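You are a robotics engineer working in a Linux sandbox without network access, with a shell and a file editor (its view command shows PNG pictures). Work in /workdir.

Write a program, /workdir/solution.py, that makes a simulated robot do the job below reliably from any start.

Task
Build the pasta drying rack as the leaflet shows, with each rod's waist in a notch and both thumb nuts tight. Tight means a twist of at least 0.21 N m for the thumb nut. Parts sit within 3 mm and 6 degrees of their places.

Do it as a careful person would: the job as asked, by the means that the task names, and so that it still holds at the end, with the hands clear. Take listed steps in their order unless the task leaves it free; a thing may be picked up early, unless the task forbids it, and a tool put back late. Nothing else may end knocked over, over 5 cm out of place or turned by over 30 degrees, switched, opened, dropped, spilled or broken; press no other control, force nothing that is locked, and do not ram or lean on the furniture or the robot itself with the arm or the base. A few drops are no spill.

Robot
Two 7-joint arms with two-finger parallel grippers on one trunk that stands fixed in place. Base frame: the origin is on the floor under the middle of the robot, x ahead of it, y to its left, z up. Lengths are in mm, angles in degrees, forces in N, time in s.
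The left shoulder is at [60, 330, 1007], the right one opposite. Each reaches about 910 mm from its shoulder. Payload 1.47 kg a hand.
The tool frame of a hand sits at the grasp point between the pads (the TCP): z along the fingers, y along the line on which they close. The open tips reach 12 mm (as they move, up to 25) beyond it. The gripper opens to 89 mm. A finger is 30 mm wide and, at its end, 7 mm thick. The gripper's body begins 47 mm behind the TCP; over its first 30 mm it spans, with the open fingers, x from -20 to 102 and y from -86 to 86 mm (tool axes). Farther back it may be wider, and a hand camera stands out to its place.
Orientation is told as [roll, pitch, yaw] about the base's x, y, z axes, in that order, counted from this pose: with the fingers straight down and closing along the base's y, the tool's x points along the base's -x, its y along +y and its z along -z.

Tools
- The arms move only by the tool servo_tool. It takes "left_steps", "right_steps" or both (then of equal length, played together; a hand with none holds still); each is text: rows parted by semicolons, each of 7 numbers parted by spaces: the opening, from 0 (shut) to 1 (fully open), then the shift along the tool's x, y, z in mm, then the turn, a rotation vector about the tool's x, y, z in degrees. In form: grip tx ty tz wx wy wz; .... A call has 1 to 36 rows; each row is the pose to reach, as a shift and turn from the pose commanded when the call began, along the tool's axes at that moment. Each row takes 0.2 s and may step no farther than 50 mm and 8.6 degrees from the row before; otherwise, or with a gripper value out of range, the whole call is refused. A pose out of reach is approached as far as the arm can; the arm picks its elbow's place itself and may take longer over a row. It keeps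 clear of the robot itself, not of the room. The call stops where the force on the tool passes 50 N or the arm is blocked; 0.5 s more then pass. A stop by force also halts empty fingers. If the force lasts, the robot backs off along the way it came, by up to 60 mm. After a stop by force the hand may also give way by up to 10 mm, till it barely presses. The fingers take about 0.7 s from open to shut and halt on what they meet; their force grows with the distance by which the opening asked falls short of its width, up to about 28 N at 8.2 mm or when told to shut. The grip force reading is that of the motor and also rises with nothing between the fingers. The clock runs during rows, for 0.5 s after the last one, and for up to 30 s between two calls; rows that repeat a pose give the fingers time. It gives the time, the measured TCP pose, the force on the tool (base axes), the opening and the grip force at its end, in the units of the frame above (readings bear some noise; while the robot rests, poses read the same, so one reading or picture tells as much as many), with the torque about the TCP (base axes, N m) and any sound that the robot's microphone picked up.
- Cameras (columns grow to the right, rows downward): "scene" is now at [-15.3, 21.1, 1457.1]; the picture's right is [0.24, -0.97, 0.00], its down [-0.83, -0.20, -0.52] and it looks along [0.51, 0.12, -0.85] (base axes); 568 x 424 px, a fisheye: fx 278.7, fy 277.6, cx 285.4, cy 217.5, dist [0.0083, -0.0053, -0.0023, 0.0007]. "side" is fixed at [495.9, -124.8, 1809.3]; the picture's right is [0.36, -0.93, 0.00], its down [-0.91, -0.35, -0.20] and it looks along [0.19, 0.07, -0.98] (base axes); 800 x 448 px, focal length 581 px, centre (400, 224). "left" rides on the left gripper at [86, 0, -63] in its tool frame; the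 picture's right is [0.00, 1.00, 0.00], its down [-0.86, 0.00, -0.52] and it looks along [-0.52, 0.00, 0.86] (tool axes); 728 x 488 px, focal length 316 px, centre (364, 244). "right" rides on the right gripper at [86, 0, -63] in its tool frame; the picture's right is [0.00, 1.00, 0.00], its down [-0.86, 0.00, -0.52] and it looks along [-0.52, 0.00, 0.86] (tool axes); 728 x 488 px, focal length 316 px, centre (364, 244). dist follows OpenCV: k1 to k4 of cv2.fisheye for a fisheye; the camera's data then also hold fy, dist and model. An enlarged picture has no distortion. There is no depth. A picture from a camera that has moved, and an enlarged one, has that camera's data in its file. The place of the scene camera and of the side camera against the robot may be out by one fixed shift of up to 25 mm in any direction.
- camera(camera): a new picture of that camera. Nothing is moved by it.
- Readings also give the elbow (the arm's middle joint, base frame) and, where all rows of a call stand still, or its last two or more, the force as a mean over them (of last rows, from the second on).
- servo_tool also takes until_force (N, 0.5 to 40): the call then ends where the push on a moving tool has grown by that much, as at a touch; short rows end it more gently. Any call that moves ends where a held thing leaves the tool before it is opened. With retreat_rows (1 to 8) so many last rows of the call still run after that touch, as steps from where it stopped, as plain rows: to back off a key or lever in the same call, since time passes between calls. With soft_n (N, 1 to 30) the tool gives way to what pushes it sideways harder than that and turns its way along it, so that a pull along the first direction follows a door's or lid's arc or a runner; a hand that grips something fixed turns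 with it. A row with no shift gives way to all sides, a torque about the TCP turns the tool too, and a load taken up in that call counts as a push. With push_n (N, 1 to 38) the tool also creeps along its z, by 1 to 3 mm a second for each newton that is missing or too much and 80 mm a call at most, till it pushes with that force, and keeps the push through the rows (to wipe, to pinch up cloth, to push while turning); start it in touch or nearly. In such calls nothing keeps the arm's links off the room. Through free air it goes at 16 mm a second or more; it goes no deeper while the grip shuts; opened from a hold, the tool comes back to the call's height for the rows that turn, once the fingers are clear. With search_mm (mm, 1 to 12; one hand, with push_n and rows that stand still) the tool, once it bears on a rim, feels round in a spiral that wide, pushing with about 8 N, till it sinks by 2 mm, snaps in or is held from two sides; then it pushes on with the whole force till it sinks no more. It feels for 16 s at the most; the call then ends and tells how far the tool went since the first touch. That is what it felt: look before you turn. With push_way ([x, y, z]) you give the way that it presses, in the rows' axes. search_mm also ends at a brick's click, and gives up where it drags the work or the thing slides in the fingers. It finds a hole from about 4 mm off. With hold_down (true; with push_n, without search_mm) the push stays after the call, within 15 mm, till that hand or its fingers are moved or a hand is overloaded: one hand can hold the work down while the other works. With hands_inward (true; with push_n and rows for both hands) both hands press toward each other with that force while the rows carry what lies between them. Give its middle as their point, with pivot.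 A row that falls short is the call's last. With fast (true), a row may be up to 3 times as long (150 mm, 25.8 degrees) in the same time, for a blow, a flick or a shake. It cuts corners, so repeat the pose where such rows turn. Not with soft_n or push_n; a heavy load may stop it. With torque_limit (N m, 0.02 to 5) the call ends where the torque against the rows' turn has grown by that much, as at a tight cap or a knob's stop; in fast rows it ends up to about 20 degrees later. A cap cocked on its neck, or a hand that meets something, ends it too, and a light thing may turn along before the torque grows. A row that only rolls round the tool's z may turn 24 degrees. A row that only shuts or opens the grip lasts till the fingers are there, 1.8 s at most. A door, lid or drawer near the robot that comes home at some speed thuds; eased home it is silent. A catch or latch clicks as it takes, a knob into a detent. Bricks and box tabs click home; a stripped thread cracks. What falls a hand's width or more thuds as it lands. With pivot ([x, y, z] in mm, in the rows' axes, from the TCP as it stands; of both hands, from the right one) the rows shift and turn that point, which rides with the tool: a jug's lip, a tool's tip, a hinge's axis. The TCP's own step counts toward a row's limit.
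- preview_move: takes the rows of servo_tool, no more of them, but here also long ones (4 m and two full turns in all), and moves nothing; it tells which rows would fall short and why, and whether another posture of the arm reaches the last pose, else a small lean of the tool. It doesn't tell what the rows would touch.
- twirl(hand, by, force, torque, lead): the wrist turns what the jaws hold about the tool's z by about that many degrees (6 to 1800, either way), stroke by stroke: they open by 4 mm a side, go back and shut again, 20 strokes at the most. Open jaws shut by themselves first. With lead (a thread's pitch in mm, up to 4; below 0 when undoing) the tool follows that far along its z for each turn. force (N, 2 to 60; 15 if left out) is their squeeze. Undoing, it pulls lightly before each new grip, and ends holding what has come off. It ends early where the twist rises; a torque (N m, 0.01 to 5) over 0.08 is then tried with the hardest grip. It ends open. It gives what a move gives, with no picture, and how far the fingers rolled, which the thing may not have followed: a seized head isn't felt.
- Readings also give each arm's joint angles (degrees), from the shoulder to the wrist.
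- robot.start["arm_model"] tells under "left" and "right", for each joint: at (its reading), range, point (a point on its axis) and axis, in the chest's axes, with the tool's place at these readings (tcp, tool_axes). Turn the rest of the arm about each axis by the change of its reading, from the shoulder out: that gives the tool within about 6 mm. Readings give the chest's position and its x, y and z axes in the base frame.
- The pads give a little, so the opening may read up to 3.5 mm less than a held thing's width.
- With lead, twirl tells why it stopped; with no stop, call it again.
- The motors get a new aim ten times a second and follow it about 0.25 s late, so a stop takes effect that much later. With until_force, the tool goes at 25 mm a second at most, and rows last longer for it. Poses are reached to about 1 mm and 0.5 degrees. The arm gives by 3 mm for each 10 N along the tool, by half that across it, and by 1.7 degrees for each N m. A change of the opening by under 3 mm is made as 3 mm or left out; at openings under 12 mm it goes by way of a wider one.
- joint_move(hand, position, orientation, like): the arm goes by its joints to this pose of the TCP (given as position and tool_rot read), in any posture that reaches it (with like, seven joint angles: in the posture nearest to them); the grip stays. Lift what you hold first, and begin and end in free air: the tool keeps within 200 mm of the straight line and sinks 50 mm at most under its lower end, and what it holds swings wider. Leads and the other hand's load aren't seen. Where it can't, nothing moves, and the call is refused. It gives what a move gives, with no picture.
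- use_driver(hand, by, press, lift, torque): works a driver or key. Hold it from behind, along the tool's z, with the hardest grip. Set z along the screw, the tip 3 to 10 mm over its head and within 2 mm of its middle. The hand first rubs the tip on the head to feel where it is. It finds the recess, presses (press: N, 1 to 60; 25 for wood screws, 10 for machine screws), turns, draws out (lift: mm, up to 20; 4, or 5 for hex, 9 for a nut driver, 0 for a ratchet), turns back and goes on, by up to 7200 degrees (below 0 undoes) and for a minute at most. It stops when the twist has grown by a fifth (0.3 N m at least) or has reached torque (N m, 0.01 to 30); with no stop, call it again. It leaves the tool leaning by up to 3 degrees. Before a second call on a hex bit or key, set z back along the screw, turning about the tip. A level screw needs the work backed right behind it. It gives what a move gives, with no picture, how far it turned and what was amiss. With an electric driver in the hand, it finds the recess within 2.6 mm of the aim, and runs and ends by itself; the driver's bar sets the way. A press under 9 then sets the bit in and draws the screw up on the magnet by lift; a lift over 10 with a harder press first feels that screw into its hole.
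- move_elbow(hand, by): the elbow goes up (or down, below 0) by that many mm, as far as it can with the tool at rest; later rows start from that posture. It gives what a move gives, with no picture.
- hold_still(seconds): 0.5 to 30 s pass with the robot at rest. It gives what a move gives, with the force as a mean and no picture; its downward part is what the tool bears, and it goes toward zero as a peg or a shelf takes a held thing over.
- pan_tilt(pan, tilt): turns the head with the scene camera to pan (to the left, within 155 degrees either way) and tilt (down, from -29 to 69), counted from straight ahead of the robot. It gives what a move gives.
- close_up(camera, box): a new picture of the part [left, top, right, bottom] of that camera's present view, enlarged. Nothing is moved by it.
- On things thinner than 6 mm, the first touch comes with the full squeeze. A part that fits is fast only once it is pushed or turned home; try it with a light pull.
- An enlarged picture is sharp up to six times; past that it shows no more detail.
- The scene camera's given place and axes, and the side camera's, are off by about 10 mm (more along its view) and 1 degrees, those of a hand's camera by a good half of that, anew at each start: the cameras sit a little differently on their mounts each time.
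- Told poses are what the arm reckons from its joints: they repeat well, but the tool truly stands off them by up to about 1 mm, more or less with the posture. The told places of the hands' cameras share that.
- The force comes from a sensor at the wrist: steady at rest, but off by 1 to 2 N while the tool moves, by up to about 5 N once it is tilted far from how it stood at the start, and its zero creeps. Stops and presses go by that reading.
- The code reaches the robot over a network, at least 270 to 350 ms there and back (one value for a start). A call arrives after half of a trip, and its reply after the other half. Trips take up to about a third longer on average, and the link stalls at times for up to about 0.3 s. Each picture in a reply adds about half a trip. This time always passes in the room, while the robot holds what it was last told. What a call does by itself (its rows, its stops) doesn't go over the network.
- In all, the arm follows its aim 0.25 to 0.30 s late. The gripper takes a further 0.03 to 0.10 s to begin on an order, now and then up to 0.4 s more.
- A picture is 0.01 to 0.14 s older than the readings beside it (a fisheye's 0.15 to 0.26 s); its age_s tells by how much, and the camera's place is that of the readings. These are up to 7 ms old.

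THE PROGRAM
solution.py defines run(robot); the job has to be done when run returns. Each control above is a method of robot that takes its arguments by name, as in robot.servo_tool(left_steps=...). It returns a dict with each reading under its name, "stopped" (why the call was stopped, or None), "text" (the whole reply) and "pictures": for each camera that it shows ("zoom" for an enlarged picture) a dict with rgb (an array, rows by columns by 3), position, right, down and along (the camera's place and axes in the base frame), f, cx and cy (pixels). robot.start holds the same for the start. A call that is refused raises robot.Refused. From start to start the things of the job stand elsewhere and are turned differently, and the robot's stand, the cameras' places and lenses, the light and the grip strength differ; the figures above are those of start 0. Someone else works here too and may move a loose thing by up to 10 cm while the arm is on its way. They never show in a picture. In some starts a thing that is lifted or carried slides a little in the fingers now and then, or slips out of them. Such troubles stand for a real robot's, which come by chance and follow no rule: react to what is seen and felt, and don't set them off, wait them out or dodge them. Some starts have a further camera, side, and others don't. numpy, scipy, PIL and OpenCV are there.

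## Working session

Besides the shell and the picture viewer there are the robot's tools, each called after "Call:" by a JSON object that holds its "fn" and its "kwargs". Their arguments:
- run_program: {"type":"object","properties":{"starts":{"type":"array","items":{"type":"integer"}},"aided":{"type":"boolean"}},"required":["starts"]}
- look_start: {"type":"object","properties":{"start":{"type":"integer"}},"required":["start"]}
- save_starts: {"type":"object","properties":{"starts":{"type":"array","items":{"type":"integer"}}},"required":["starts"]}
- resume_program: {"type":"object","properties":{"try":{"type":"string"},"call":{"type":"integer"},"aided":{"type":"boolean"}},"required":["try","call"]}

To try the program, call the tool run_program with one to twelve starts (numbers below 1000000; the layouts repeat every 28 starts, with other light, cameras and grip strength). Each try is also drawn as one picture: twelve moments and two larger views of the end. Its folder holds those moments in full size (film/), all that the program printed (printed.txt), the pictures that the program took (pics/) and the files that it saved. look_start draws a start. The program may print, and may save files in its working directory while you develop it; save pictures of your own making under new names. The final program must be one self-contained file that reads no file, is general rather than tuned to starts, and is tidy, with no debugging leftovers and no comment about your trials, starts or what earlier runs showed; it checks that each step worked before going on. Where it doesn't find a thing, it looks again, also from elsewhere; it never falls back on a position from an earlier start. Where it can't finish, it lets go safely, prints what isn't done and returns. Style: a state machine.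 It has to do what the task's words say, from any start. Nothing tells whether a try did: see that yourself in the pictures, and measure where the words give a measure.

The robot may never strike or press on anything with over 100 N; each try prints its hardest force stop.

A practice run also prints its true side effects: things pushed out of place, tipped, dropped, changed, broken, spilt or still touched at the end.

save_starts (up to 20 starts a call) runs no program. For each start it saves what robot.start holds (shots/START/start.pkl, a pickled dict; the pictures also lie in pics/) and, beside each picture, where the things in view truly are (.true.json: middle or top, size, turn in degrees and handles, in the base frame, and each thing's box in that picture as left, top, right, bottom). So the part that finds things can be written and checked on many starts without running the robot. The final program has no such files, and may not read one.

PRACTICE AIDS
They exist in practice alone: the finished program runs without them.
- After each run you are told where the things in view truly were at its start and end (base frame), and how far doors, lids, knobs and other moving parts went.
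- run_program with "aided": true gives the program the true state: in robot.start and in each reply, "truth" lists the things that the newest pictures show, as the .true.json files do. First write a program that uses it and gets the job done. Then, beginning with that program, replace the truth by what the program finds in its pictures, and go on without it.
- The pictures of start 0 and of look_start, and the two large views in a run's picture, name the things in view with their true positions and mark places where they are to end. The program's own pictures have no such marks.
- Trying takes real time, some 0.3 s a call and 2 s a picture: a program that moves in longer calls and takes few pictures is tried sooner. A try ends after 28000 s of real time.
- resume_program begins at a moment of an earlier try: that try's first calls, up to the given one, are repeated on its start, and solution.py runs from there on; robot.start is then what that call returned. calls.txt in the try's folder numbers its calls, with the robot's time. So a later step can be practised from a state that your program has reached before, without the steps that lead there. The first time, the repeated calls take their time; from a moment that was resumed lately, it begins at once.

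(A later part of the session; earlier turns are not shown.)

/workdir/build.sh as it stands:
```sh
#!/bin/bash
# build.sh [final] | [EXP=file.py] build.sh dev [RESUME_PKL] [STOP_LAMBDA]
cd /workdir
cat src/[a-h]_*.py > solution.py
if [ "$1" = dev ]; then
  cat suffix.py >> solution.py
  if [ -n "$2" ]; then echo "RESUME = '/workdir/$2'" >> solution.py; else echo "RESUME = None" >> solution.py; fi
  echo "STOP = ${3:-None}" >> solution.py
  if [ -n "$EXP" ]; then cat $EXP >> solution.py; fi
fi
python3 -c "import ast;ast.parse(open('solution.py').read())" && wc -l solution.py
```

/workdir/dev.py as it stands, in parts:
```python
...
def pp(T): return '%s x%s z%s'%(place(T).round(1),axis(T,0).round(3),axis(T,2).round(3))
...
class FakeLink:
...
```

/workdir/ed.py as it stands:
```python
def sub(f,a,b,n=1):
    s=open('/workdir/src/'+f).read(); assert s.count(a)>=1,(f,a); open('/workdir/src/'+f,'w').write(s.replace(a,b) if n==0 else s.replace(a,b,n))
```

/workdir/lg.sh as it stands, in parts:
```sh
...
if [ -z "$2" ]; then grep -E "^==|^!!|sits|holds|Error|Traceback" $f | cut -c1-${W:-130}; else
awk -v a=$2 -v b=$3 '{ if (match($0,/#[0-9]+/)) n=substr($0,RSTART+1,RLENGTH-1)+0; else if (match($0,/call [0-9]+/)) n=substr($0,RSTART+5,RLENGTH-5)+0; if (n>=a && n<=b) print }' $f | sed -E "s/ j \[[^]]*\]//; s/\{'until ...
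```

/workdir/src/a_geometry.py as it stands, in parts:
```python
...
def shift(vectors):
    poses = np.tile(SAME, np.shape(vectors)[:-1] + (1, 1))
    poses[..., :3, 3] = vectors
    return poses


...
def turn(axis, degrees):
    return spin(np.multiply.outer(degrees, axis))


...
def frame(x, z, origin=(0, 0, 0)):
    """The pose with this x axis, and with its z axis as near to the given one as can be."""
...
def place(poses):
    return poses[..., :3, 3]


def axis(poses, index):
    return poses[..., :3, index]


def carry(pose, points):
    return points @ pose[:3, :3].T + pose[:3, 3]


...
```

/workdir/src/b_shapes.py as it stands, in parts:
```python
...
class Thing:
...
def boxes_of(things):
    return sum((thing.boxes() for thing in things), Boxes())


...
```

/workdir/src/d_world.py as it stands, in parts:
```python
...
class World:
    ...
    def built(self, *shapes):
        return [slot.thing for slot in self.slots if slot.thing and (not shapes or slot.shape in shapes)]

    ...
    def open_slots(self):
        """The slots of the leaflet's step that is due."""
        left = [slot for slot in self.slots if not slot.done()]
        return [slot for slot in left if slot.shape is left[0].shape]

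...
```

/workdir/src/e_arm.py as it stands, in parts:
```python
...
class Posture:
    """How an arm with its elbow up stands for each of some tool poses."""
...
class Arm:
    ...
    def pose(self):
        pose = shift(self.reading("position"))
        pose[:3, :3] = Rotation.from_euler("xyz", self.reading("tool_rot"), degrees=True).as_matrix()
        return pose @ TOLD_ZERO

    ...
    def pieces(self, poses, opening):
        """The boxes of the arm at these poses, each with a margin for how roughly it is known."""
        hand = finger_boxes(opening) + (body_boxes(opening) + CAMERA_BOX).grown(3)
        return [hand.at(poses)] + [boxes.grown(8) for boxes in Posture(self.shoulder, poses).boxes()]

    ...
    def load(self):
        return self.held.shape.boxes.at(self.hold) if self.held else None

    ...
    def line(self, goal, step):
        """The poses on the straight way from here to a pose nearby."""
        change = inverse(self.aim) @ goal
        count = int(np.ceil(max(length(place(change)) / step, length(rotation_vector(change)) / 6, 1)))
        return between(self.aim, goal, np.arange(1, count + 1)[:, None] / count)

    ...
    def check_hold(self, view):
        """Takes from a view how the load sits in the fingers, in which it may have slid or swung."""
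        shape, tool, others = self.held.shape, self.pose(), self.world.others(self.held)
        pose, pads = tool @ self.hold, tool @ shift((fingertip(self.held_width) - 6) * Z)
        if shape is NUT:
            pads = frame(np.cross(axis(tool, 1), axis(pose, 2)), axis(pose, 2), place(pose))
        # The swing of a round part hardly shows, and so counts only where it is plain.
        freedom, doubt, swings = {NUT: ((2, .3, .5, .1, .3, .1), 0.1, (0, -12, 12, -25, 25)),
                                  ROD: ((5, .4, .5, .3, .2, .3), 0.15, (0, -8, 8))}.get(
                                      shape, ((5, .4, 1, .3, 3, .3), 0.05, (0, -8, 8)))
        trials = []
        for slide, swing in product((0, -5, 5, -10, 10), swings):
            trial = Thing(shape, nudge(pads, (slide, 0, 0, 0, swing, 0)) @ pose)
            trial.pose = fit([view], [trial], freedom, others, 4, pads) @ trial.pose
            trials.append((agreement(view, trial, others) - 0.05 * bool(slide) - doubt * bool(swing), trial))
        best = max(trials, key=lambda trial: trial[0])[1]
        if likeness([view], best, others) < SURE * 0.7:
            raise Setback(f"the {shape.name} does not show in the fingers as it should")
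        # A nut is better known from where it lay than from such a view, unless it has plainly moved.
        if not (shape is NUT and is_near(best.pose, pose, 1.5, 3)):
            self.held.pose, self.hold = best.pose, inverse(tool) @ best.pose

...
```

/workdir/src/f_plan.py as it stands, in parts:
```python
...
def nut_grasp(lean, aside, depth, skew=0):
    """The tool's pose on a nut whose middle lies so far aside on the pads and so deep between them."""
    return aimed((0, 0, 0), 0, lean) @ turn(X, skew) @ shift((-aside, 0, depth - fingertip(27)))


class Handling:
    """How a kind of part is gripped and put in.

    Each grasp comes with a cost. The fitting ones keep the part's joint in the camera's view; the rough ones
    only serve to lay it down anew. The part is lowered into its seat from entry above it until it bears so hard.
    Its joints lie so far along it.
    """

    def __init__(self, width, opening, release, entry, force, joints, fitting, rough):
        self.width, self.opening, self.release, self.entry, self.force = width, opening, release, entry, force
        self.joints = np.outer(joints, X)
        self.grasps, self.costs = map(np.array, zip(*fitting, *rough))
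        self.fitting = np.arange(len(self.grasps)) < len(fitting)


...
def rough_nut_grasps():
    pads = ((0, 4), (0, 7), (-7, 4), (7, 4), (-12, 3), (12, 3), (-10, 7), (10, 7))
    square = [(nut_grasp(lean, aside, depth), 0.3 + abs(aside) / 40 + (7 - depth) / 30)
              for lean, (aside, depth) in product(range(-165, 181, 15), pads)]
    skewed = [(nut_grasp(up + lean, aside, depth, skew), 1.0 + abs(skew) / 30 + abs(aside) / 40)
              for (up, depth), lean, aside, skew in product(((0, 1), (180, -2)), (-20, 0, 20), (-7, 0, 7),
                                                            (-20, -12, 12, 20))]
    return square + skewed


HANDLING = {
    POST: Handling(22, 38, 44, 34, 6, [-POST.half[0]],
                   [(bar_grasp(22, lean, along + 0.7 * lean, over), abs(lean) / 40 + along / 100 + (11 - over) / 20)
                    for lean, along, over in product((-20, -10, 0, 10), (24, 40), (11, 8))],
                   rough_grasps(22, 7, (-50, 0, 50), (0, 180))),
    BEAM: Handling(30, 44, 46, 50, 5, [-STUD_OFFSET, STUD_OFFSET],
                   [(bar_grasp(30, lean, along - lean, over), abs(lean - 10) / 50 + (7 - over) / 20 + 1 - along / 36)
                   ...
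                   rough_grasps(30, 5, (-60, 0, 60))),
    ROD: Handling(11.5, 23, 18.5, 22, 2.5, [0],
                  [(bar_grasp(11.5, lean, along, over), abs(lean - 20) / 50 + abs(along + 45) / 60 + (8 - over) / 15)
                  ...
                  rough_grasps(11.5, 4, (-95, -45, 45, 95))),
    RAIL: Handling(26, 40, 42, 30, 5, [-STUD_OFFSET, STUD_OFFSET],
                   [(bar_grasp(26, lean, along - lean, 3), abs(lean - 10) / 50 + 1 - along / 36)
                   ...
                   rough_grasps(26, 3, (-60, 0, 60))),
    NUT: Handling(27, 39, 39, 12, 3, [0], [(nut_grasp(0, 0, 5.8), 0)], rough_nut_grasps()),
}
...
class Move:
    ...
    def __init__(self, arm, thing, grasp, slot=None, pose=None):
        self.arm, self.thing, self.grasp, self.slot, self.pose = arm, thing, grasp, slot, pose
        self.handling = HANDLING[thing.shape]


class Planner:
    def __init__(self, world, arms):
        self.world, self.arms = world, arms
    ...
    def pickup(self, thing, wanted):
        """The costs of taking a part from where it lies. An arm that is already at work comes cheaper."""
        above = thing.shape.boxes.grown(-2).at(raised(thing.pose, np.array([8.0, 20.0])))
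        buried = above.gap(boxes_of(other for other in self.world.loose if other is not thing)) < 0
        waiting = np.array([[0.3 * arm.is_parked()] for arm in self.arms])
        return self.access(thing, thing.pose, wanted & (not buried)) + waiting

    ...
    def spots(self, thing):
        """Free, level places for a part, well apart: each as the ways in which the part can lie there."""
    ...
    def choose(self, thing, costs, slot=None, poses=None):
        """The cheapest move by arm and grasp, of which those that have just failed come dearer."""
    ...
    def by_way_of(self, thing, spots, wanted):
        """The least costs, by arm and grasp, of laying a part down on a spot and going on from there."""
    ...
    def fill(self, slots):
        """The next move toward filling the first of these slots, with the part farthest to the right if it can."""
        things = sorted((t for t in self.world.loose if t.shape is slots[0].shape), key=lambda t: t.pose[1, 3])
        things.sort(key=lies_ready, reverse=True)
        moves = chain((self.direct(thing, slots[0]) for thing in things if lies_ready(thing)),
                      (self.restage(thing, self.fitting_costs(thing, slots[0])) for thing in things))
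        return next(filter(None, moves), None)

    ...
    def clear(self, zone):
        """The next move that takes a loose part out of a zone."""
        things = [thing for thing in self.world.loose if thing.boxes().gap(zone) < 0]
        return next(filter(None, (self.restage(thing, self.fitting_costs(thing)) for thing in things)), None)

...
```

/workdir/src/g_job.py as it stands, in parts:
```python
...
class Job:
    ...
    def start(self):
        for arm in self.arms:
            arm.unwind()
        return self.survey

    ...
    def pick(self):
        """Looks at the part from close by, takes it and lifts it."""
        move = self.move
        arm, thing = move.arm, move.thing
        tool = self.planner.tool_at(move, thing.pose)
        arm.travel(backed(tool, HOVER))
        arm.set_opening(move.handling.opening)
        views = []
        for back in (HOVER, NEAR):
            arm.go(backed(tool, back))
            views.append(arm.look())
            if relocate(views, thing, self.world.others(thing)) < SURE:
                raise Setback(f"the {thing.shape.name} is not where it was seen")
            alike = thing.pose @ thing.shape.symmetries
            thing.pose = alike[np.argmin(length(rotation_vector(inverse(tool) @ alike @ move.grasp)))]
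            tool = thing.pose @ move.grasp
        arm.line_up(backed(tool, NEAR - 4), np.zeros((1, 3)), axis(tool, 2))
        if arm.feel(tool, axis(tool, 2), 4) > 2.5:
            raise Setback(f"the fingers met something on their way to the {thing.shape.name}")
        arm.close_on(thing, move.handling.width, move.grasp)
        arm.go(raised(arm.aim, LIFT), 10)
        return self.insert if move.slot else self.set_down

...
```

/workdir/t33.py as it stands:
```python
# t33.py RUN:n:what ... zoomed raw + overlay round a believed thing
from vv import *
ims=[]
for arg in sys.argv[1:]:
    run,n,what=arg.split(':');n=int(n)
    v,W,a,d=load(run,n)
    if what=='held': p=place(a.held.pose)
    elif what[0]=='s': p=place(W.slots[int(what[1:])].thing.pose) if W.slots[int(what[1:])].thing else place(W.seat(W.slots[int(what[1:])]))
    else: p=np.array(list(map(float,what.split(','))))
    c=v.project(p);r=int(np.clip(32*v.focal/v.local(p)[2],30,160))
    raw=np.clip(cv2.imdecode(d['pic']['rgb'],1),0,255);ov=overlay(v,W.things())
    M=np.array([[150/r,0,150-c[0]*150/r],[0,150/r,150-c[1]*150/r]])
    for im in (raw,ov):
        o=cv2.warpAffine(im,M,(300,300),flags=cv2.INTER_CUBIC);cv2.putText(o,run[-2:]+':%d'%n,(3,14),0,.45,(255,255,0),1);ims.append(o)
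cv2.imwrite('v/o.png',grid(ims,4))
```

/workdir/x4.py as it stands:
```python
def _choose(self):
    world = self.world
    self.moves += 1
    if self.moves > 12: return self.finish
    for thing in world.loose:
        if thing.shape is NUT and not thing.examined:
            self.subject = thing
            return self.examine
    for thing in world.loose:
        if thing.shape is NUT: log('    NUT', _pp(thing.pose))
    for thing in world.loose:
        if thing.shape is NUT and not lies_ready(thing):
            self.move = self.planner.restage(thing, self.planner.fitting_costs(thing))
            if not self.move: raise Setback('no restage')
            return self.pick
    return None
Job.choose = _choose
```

```bash
cd /workdir && for f in runs/0{1,2}*/log.txt; do awk -v f=$f '/^== pick/{what=$8; n=$4} /^== /{st=$2} /held thing left/ && st!="draw_base"{split($0,a,"F"); sub(/^ +/,"",a[1]); print f, what, st, "pick@"n, a[1], substr($0,index($0,"stopped in"),17)} /hold change/{gsub(/[][]/," "); if ($3*$3+$5*$5>6 || $7*$7>9) print f, what, st, "slide", $3,$4,$5,$7}' $f; done | sed 's/runs.//; s/.log.txt//; s/  */ /g' | cut -c1-150
```

```text
013_start2 post insert slide 8.8 -0. -0.7 -0.3
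013_start2 post insert slide 8.9 -0. -1.2 -0.3
015_start2 rod insert slide -0.1 0.3 4.6 -4.5
015_start2 rod insert slide -0.3 0.1 3.4 -2.7
015_start2 rod insert slide -0.5 0.6 -2.6 2.3
015_start2 nut insert slide -0. -0.2 0.1 -5.4
019_start10 beam insert slide 0.5 -0.1 -4. -4.6
019_start10 rod insert slide -0.1 0.2 -3.1 4.1
019_start10 rod insert slide 0.3 -0.1 2.8 -5.6
019_start10 rod insert slide -0.5 0.1 -2.9 4.6
019_start10 rod insert slide 0. 0.1 3. -2.4
019_start10 rod pick pick@382 #398 servo l n4 [642.4, 259.7, 818.4] [0.0, 10.3, 176.1] stopped in row 4 
019_start10 nut recover pick@713 #734 servo r n18 [649.7, -584.9, 890.7] [7.3, 0.8, -169.6] stopped in row 14
019_start26 beam pick pick@143 #157 servo r n4 [751.8, -461.8, 820.1] [0.1, 10.3, 177.2] stopped in row 4 
019_start26 beam insert slide 0.7 -0. -3.2 -3.6
019_start26 rod insert slide 0.1 0. -4.4 5.6
019_start26 rod pick pick@270 #284 servo r n5 [639.9, 9.3, 819.7] [-0.2, 20.0, -178.5] stopped in row 5 
019_start26 rod insert slide -0. 0. 2. -4.1
019_start26 rod insert slide -0.4 0.1 -2.8 4.8
019_start26 rod insert slide -0. 0.1 -2.6 3.6
019_start26 rod insert slide -1.1 0.2 -2.2 0.1
019_start26 rod insert slide -1.7 0.3 -4.9 5.1
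019_start26 rod insert slide -1.2 0.3 -3.3 3.8
019_start26 rod insert slide 0.1 -0. 0.9 -3.6
019_start26 rod insert slide -1.5 0.2 -3. 3.8
019_start26 rod insert slide -0.1 0. 3.6 -6.6
019_start26 rod insert slide 0. 0.2 2.3 -4.6
019_start26 rod insert slide -0.3 -0.2 -3.5 4.8
019_start26 rod insert slide 0. 0.2 3.5 -5.2
019_start26 rod insert pick@688 #704 servo r n14 [603.4, 56.3, 923.8] [-7.1, 19.8, 178.5] stopped in row 4 
019_start26 rod pick pick@762 #777 servo l n5 [633.8, 191.3, 818.1] [-10.6, 20.1, 178.3] stopped in row 5 
019_start26 rod insert slide -1.4 0. -2.6 2.7
019_start26 rod insert slide 0.5 -0.3 -3.8 4.1
019_start26 rod insert slide -1.1 0.4 5.2 -7.4
019_start26 rod insert slide -0. 0.3 3.1 -3.3
022_start10 nut set_down pick@42 #58 servo r n11 [723.6, -576.9, 834.4] [-15.4, 42.0, -177.6] stopped in row 5 
022_start10 nut set_down pick@174 #189 servo r n19 [652.4, -609.1, 859.4] [-15.3, 57.7, -153.9] stopped in row 4 
022_start11 nut set_down slide -10.2 0.1 0. 0.
022_start16 nut set_down slide -10.3 -0.1 -0.6 -0.
023_start26 nut set_down pick@108 #125 servo r n24 [612.1, -656.9, 999.6] [-16.8, -13.6, 96.3] stopped in row 6 
023_start26 nut set_down slide 4.6 0.1 -0.7 0.1
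024_start28 beam insert slide -0.6 -0. -2.5 -3.2
024_start28 rod pick pick@376 #391 servo l n5 [630.0, 331.9, 819.7] [0.0, 10.1, -172.3] stopped in row 5 
024_start28 rail insert slide -0. 0.1 -6.2 -2.3
024_start28 nut set_down slide 3. -0. -0.2 0.2
024_start38 rail insert slide -0.2 0. 2. 4.1
024_start47 beam insert slide -1. 0. -2.9 -3.6
028_start32 rod pick pick@391 #405 servo l n5 [660.8, 203.7, 821.0] [-10.6, 20.2, -177.9] stopped in row 5 
028_start82 beam insert slide 0.1 -0. -2.8 -3.5
028_start82 nut set_down pick@546 #562 servo r n19 [774.5, -714.8, 859.1] [15.4, 55.7, 138.1] stopped in row 4 
```

```bash
cd /workdir && python3 - <<'E'
from ed import sub
sub('f_plan.py', '''    return square + skewed
''', '''    by_faces = [(shift(-2 * Z) @ nut_grasp(0, aside, depth, skew), 0.6 + abs(aside) / 20 + (8 - depth) / 20)
                for skew, (aside, depth) in product((-90, 90), ((0, 8), (-6, 7), (6, 7), (-9, 5), (9, 5)))]
    return square + skewed + by_faces
''')
sub('f_plan.py', '''    only serve to lay it down anew. The part is lowered into its seat from entry above it until it bears so hard.
    Its joints lie so far along it.
    """

    def __init__(self, width, opening, release, entry, force, joints, fitting, rough):
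        self.width, self.opening, self.release, self.entry, self.force = width, opening, release, entry, force
''', '''    only serve to lay it down anew. The widths are those between the pads along its y and its z axis.
    The part is lowered into its seat from entry above it until it bears so hard. Its joints lie so far along it.
    """

    def __init__(self, widths, opening, release, entry, force, joints, fitting, rough):
        self.widths, self.opening, self.release, self.entry, self.force = widths, opening, release, entry, force
''')
sub('f_plan.py', '''        self.handling = HANDLING[thing.shape]


class Planner''', '''        self.handling = HANDLING[thing.shape]
        self.width = self.handling.widths[np.argmax(np.abs(grasp[1:3, 1]))]


class Planner''')
for a,b in (('Handling(22,','Handling((22, 22),'),('Handling(30,','Handling((30, 20),'),('Handling(11.5,','Handling((11.5, 11.5),'),('Handling(26,','Handling((26, 12),'),('Handling(27,','Handling((27, 16),')): sub('f_plan.py',a,b)
sub('g_job.py', 'move.handling.width,', 'move.width,')
sub('e_arm.py', '''            pads = frame(np.cross(axis(tool, 1), axis(pose, 2)), axis(pose, 2), place(pose))
''', '''            up = axis(pose if abs(self.hold[1, 2]) < 0.7 else tool, 2)
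            pads = frame(np.cross(axis(tool, 1), up), up, place(pose))
''')
E
cat >> vv.py <<'E'
E
cat > snap.py <<'E'
from vv import *
_S = {s.name: s for s in (BASE, POST, BEAM, RAIL, ROD, NUT, FRAME_BOARD, ROD_BOARD)}
def snap(run,n):
    r=glob.glob(f'/workdir/runs/{run}*')[0];st=pickle.load(open(r+'/s%04d.pkl'%n,'rb'))['state']
    W=World();mk=lambda t:t and Thing(_S[t[0]],t[1])
    W.base,W.boards,W.loose=mk(st['base']),[mk(t) for t in st['boards']],[mk(t) for t in st['loose']]
    for s,(t,tight) in zip(W.slots,st['slots']): s.thing,s.tight=mk(t),tight
    W.outline,W.room=pickle.load(open(r+'/room.pkl','rb'))
    L=FakeLink();L.readings=st['readings'];A=[Arm(L,W,s) for s in('right','left')];A[0].other,A[1].other=A[1],A[0]
    return W,A,Planner(W,A),L
E
cat > t36.py <<'E'
import warnings;warnings.simplefilter('ignore')
from snap import *
W,A,P,L=snap('028_start82',598);nut=W.loose[0]
t=time.time();m=P.fill(W.open_slots());print(m and (m.arm.side,m.width,pp(m.pose),np.argmin(np.abs(m.handling.grasps-m.grasp).sum((1,2)))),time.time()-t)
ys,xs=np.nonzero(W.outline.T);print('table x',420+2*xs.min(),420+2*xs.max(),'y',-1000+2*ys.min(),-1000+2*ys.max())
W.boards=[];W.base=None;ev=np.ones((2,len(HANDLING[NUT].grasps)),bool)
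states=[shift(10*Z),shift(6*Z)@turn(Y,180)]+[turn(Z,a)@shift(14*Z)@turn(Y,90) for a in range(0,360,45)]
for x in (880,850,820,790,700,560):
    row=''
    for y in range(500,-900,-75):
        ok=[]
        for s in states: nut.pose=shift((x,y,740))@s;ok.append(np.isfinite(P.pickup(nut,ev)).any())
        row+=' %s%s%d'%('F' if ok[0] else '.','U' if ok[1] else '.',sum(ok[2:]))
    print(x,row)
print('   ',''.join('%4d'%y for y in range(500,-900,-75)))
E
python3 t36.py
```

```text
('right', 16, '[ 640. -620.  766.] x[ 0.  0. -1.] z[0. 1. 0.]', np.int64(273)) 31.988788843154907
table x 524 956 y -958 298
880  FU8 FU6 FU6 FU6 FU6 FU8 FU8 FU4 FU8 FU8 FU6 FU6 FU6 FU8 FU8 FU7 ..0 ..0 ..0
850  FU8 FU8 FU8 FU8 FU8 FU8 FU8 FU8 FU8 FU8 FU8 FU8 FU8 FU8 FU8 FU8 FU7 ..0 ..0
820  FU8 FU8 FU8 FU8 FU8 FU8 FU8 FU8 FU8 FU8 FU8 FU8 FU8 FU8 FU8 FU8 FU8 ..2 ..0
790  FU8 FU8 FU8 FU8 FU8 FU8 FU8 FU8 FU8 FU8 FU8 FU8 FU8 FU8 FU8 FU8 FU8 FU8 ..0
700  FU8 FU8 FU8 FU8 FU8 FU8 FU8 FU8 FU8 FU8 FU8 FU8 FU8 FU8 FU8 FU8 FU8 FU8 FU8
560  FU8 FU8 FU8 FU8 FU8 FU8 FU8 FU8 FU8 FU8 FU8 FU8 FU8 FU8 FU8 FU8 FU8 FU8 FU8
     500 425 350 275 200 125  50 -25-100-175-250-325-400-475-550-625-700-775-850
```

```bash
cd /workdir && cat x4.py > x7.py && cat >> x7.py <<'E'
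_restage = Planner.restage; _first = [1]
def _axial(self, thing, to_go):
    h = HANDLING[NUT]; keep = h.costs.copy()
    if _first and abs(thing.pose[2, 2]) < 0.2:
        _first.clear(); everything = np.ones(to_go.shape, bool); everything[:, :-10] = False
        here = self.pickup(thing, everything); here[:, -10:-4] += 1
        costs, poses = self.by_way_of(thing, [(1, s[1]) for s in self.spots(thing)[:60] if abs(s[0][2, 2]) < .2], np.isfinite(here))
        return self.choose(thing, here + costs, poses=poses)
    return _restage(self, thing, to_go)
Planner.restage = _axial
E
EXP=x7.py ./build.sh dev "" "lambda job,name: job.setbacks>=3"
```

```text
2244 solution.py
```

Call:
{"fn": "run_program", "kwargs": {"starts": [28], "aided": true}}

```text
start 28: the program ran to its end; ended at 197 s after 114 calls; force stops 0; side effects: none; picture: runs/029_start28/film.png
truly, at the start (base frame, mm): pasta rack base middle [762.0, -49.0, 754.0], turned -91.0 degrees; square post middle [707.0, -358.0, 771.0], turned -90.0 degrees; square post middle [707.0, -408.0, 771.0], turned -90.0 degrees; notched beam middle [705.0, -246.0, 770.0], turned 0.0 degrees; clamp rail middle [705.0, -304.0, 766.0], turned 0.0 degrees; drying rod middle [675.0, 369.0, 768.0], turned -82.0 degrees; drying rod middle [679.0, 338.0, 768.0], turned -82.0 degrees; drying rod middle [683.0, 308.0, 768.0], turned -82.0 degrees; drying rod middle [688.0, 277.0, 768.0], turned -82.0 degrees; drying rod middle [692.0, 246.0, 768.0], turned -82.0 degrees; drying rod middle [696.0, 215.0, 768.0], turned -82.0 degrees; drying rod middle [700.0, 185.0, 768.0], turned -82.0 degrees; drying rod middle [704.0, 154.0, 768.0], turned -82.0 degrees; thumb nut middle [696.0, -493.0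, 753.0], turned -1.0 degrees; thumb nut middle [776.0, -511.0, 748.0], turned 28.0 degrees; rack rod board middle [690.0, 261.0, 754.0], turned -82.0 degrees
truly, at the end (base frame, mm): pasta rack base middle [762.0, -49.0, 754.0], turned -91.0 degrees; square post middle [707.0, -358.0, 771.0], turned -90.0 degrees; square post middle [707.0, -408.0, 771.0], turned -90.0 degrees; notched beam middle [705.0, -246.0, 770.0], turned 0.0 degrees; clamp rail middle [705.0, -304.0, 766.0], turned 0.0 degrees; drying rod middle [675.0, 369.0, 768.0], turned -82.0 degrees; drying rod middle [679.0, 338.0, 768.0], turned -82.0 degrees; drying rod middle [683.0, 308.0, 768.0], turned -82.0 degrees; drying rod middle [688.0, 277.0, 768.0], turned -82.0 degrees; drying rod middle [692.0, 246.0, 768.0], turned -82.0 degrees; drying rod middle [696.0, 215.0, 768.0], turned -82.0 degrees; drying rod middle [700.0, 185.0, 768.0], turned -82.0 degrees; drying rod middle [704.0, 154.0, 768.0], turned -82.0 degrees; thumb nut middle [637.0, -522.0, 748.0], turned 128.0 degrees; thumb nut middle [776.0, -511.0, 748.0], turned 28.0 degrees; rack frame board middle [705.0, -350.0, 750.0], turned -90.0 degrees
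Setback in choose: no restage.
calls 114 real 218
```

```bash
cd /workdir && grep -E "^== pick|^!!|examined|hold change|held thing|w (1[0-9]|2[0-9])\." runs/029_start28/log.txt | sed -E "s/ j \[[^]]*\]//; s/ +/ /g; s/, /,/g" | awk '!/servo/ || c++%4==0' | cut -c1-170 | head -30; for s in 32 39 44 46; do echo "--- $s"; grep -B4 "!! SETBACK" runs/028_start$s/log.txt | sed -E "s/ j \[[^]]*\]//; s/\{'until_force': ([0-9.]+)\}/uf\1/; s/ +/ /g; s/, /,/g" | cut -c1-160; done
```

```text
 examined [-0.3 -0.5 0.1] 0.0 [ 775.7 -511.3 750.2] x[1. 0. 0.] z[-0. 0. 1.] like 0.85 tilt 0 [([776.0,-511.0,748.0],0)]
 examined [ 0.1 -0.5 0.5] 1.0 [ 696.3 -494.8 753.9] x[-0. 0. 1.] z[ 0.008 -1. 0. ] like 0.77 tilt 90 [([696.0,-493.0,753.0],90)]
!! SETBACK no restage
 examined [-0.1 -0.3 -0.9] 0.0 [ 775.6 -511.3 749.9] x[1. 0. 0.] z[-0. 0. 1.] like 0.86 tilt 0 [([776.0,-511.0,748.0],0)]
 examined [ 0.2 0.1 -0.3] 6.0 [ 696.2 -494.4 753.6] x[ 0. -0. 1.] z[ 0.077 -0.997 -0. ] like 0.73 tilt 90 [([696.0,-493.0,753.0],90)]
== pick call 83 real 159 right nut -> [ 640. -520. 752.5] x[ 0.641 0.641 -0.423] z[0.299 0.299 0.906] g143
 #96 servo r n2 [696.6,-504.9,772.1] [0.1,0.1,89.2] F [-0.2,0.2,0.0] w 26.0 t165 
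 hold change [0. 0. 0.] [ 0. -0. 0.] like 0.83 0.73 0.73
 #103 servo r n2 [635.1,-531.2,780.4] [-15.2,65.1,-135.3] F [-2.3,-1.6,-0.8] w 26.0 t180 
 examined [-3.2 -2.7 -3.8] 25.0 [ 636.9 -522.6 749.5] x[ 1. -0. -0.] z[0. 0. 1.] like 0.90 tilt 0 [([637.0,-522.0,748.0],0)]
--- 32
 #271 picture right
 relocate rod [-0.4 -0.1 -0.4] [722.9 121.3 769.8] x[0.995 0.095 0.005] z[-0.005 -0. 1. ] like 0.86
 #272 servo r n2 [661.4,107.2,814.2] [-10.9,19.9,-178.1] F [0.0,0.7,-0.8] w 22.4 t434 
 #273 servo r n7 uf4 [673.0,114.6,799.0] [-11.3,20.6,-178.3] F [-0.2,0.5,-0.9] w 22.4 t436 
!! SETBACK the fingers met something on their way to the rod
--
 #402 servo l n2 [651.8,199.9,814.1] [-10.6,20.1,-178.4] F [0.7,0.5,-0.7] w 22.8 t637 
 #403 servo l n7 uf4 [660.9,204.1,791.2] [-10.7,20.2,-178.4] F [0.3,0.5,-0.4] w 22.8 t640 
 #404 servo l n2 [660.7,204.2,791.0] [-10.6,20.1,-177.9] F [0.5,0.2,-0.3] w 11.9 t641 
 #405 servo l n5 [660.8,203.7,821.0] [-10.6,20.2,-177.9] F [0.5,0.5,-0.6] w 0.0 t643 stopped in row 5 (left hand): the held thing left the tool; the commanded p
!! SETBACK the rod slipped out of the fingers
--- 39
 relocate nut [0.5 0.2 0. ] [ 641.2 -540.3 762.6] x[1. 0. 0.] z[-0. 0. 1.] like 0.91
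 #524 servo r n3 [641.1,-540.2,811.4] [0.1,0.0,180.0] F [-0.1,-0.8,-0.1] w 39.2 t798 
 #526 picture right
 relocate nut [0. 0. 0.] [ 641.2 -540.3 762.6] x[1. 0. 0.] z[-0. 0. 1.] like 0.06
!! SETBACK the nut is not where it was seen
--- 44
 #238 picture right
 relocate rod [-0.1 -0.1 -0.1] [722. 124.2 768.9] x[ 1. -0.011 -0.002] z[ 0.002 -0. 1. ] like 0.86
 #239 servo r n2 [659.6,117.1,814.0] [-10.6,19.3,175.7] F [-0.6,-0.3,0.5] w 22.9 t393 
 #240 servo r n7 uf4 [669.6,122.7,794.1] [-10.8,19.6,175.6] F [-0.2,0.1,0.1] w 22.9 t395 
!! SETBACK the fingers met something on their way to the rod
--- 46
 #556 picture right
 #558 servo r n5 [559.5,249.3,826.5] [0.0,45.1,-179.8] F [-0.7,-1.2,0.5] w 38.3 t1031 
 #560 picture right
 examined [ 0.6 0.1 -2.6] 0.0 [661.2 200.5 761. ] x[ 1. -0. 0.] z[-0. -0. 1.] like 0.47 tilt 0 [([661.0,200.0,760.0],0)]
!! SETBACK the nut does not lie where it should
```

```bash
cd /workdir && grep -E "#(272|273) " runs/028_start32/log.txt | cut -c1-330; grep -E "#(239|240) " runs/028_start44/log.txt | cut -c1-330; awk '/#240 /{p=1} p&&/== pick/{print; c++} p&&c==1&&/until_force/{print; exit}' runs/028_start44/log.txt | cut -c1-200; python3 - <<'E'
import pickle
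s=pickle.load(open('/workdir/shots/0/start.pkl','rb'))
print([(j['range']) for j in s['arm_model']['right']['joints']] if 'joints' in s['arm_model']['right'] else s['arm_model']['right'].keys())
E
python3 t33.py 028_start46:556:661,200,761 028_start46:560:661,200,761 028_start32:271:680,117,770 028_start44:238:680,124,770
```

```text
  #272 servo r n2  [661.4, 107.2, 814.2] [-10.9, 19.9, -178.1] F [0.0, 0.7, -0.8] w 22.4 j [ 29  50  10  76 -16  32  43] t434   
  #273 servo r n7 {'until_force': 4} [673.0, 114.6, 799.0] [-11.3, 20.6, -178.3] F [-0.2, 0.5, -0.9] w 22.4 j [ 30  55   9  72 -17  32  42] t436   
  #239 servo r n2  [659.6, 117.1, 814.0] [-10.6, 19.3, 175.7] F [-0.6, -0.3, 0.5] w 22.9 j [ 28  53  14  73 -25  36  55] t393   
  #240 servo r n7 {'until_force': 4} [669.6, 122.7, 794.1] [-10.8, 19.6, 175.6] F [-0.2, 0.1, 0.1] w 22.9 j [ 29  57  13  68 -25  36  54] t395   
== pick call 265 real 731 left rod -> rod 3 g12
  #276 servo l n7 {'until_force': 4} [666.6, 121.1, 789.1] [-10.6, 19.8, 175.6] F [-0.1, 0.2, 1.0] w 22.9 j [  8  39  16  98 -47  36  54] t460   
dict_keys(['at', 'range', 'point', 'axis', 'slides', 'tcp', 'tool_axes'])
```

View /workdir/v/o.png

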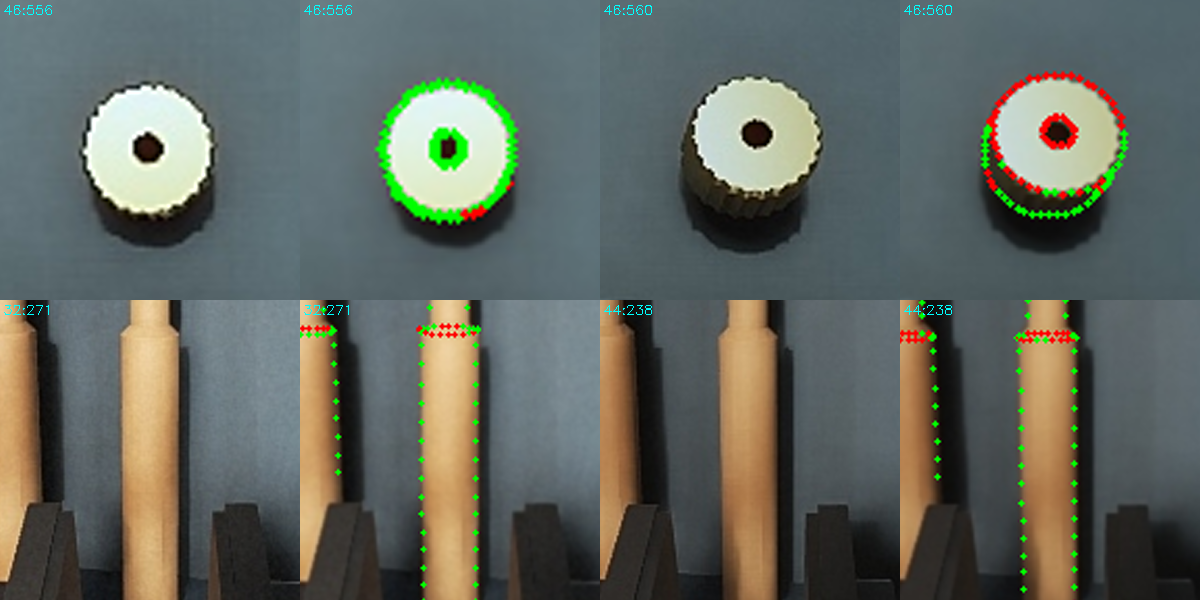

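```bash
cd /workdir && cat > t37.py <<'E'
from vv import *
def fk(run,side,J,readings):
    m=pickle.load(open('/workdir/shots/0/start.pkl','rb'))['arm_model'][side]
    T=SAME.copy();pts=[]
    for at,p,ax,j in zip(m['at'],m['point'],m['axis'],J):
        p=np.array(p);pts.append((carry(T,p),T[:3,:3]@np.array(ax)));T=T@shift(p)@turn(np.array(ax),j-at)@shift(-p)
    c=np.array(readings['chest position']);return [(p+c,a) for p,a in pts],carry(T,np.array(m['tcp']))+c
for run,n,J in (('028_start32',271,[30,55,9,72,-17,32,42]),('028_start44',238,[29,57,13,68,-25,36,54])):
    v,W,a,d=load(run,n);pts,tcp=fk(run,'right',J,d['state']['readings'])
    print(run,'tcp',tcp.round(),'elbow',d['state']['readings']['right_elbow']);print([p.round().tolist() for p,_ in pts])
    T=a.pose()@shift(28*Z);P=Posture(a.shoulder,T[None]);print('model elbow',P.elbow.round(),'wrist',P.wrist.round(),'flange',P.flange.round(),'stretch',P.stretch)
    print('gaps',[round(b.gap(boxes_of(W.built())),1) for b in a.pieces(T[None],23)],[(t.shape.name,place(t.pose).round().tolist()) for t in W.built()])
E
python3 t37.py; ls runs/028_start32/film | head -20
```

```text
028_start32 tcp [670. 111. 791.] elbow [280.0, -196.2, 1155.0]
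[[60.0, -330.0, 1007.0], [60.0, -330.0, 1007.0], [268.0, -210.0, 1175.0], [289.0, -188.0, 1133.0], [541.0, 12.0, 991.0], [541.0, 12.0, 991.0], [621.0, 83.0, 929.0]]
model elbow [[ 277. -170. 1134.]] wrist [[535.  20. 992.]] flange [[ 589.   65. 1020.]] stretch [590.17033911]
gaps [np.float64(40.0), np.float64(22.3), np.float64(26.7)] [('post', [606.0, -52.0, 850.0]), ('post', [602.0, -287.0, 850.0]), ('beam', [604.0, -171.0, 962.0]), ('rod', [603.0, -265.0, 965.0]), ('rod', [604.0, -238.0, 965.0])]
028_start44 tcp [669. 122. 793.] elbow [285.1, -195.0, 1148.1]
[[60.0, -330.0, 1007.0], [60.0, -330.0, 1007.0], [275.0, -211.0, 1166.0], [294.0, -187.0, 1124.0], [543.0, 25.0, 997.0], [543.0, 25.0, 997.0], [618.0, 98.0, 932.0]]
model elbow [[ 276. -165. 1128.]] wrist [[534.  32. 993.]] flange [[ 584.   82. 1020.]] stretch [596.08665155]
gaps [np.float64(40.0), np.float64(7.7), np.float64(22.9)] [('post', [603.0, -21.0, 851.0]), ('post', [595.0, -257.0, 851.0]), ('beam', [599.0, -140.0, 963.0]), ('rod', [596.0, -234.0, 967.0]), ('rod', [597.0, -207.0, 966.0])]
00_0s.png
01_54s.png
02_94s.png
03_150s.png
04_217s.png
05_308s.png
06_425s.png
07_582s.png
08_764s.png
09_940s.png
10_1149s.png
11_1360s.png
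```

```bash
cd /workdir && cat > t38.py <<'E'
from dev import *
s=pickle.load(open('/workdir/shots/0/start.pkl','rb'));p=s['pictures']['side'];im=cv2.resize(p['rgb'][...,::-1].copy(),None,fx=2,fy=2,interpolation=cv2.INTER_CUBIC)
R=np.array([p['right'],p['down'],p['along']])
def px(q):
    l=R@(q-np.array(p['position']));return tuple((2*(np.array([p['cx'],p['cy']])+p['f']*l[:2]/l[2])).astype(int).tolist())
for side in ('left','right'):
    m=s['arm_model'][side];c=np.array(s['chest position']);P=np.array(m['point'])+c;A=np.array(m['axis'])
    print(side,P.round().tolist(),A[5].round(2))
    for a,b in zip(P[:-1],P[1:]):cv2.line(im,px(a),px(b),(0,255,0),1)
    for k in (-100,-50,0,50,100):cv2.circle(im,px(P[5]+k*A[5]),4,(0,0,255) if k>0 else (255,0,0),-1)
cv2.imwrite('v/o.png',im)
E
python3 t38.py
```

```text
left [[60.0, 330.0, 1007.0], [60.0, 330.0, 1007.0], [20.0, 451.0, 1271.0], [68.0, 436.0, 1285.0], [393.0, 302.0, 1289.0], [393.0, 302.0, 1289.0], [460.0, 267.0, 1192.0]] [ 0.45  0.89 -0.  ]
right [[60.0, -330.0, 1007.0], [60.0, -330.0, 1007.0], [46.0, -457.0, 1271.0], [88.0, -430.0, 1286.0], [370.0, -224.0, 1324.0], [370.0, -224.0, 1324.0], [428.0, -175.0, 1227.0]] [-0.65  0.76 -0.  ]
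```

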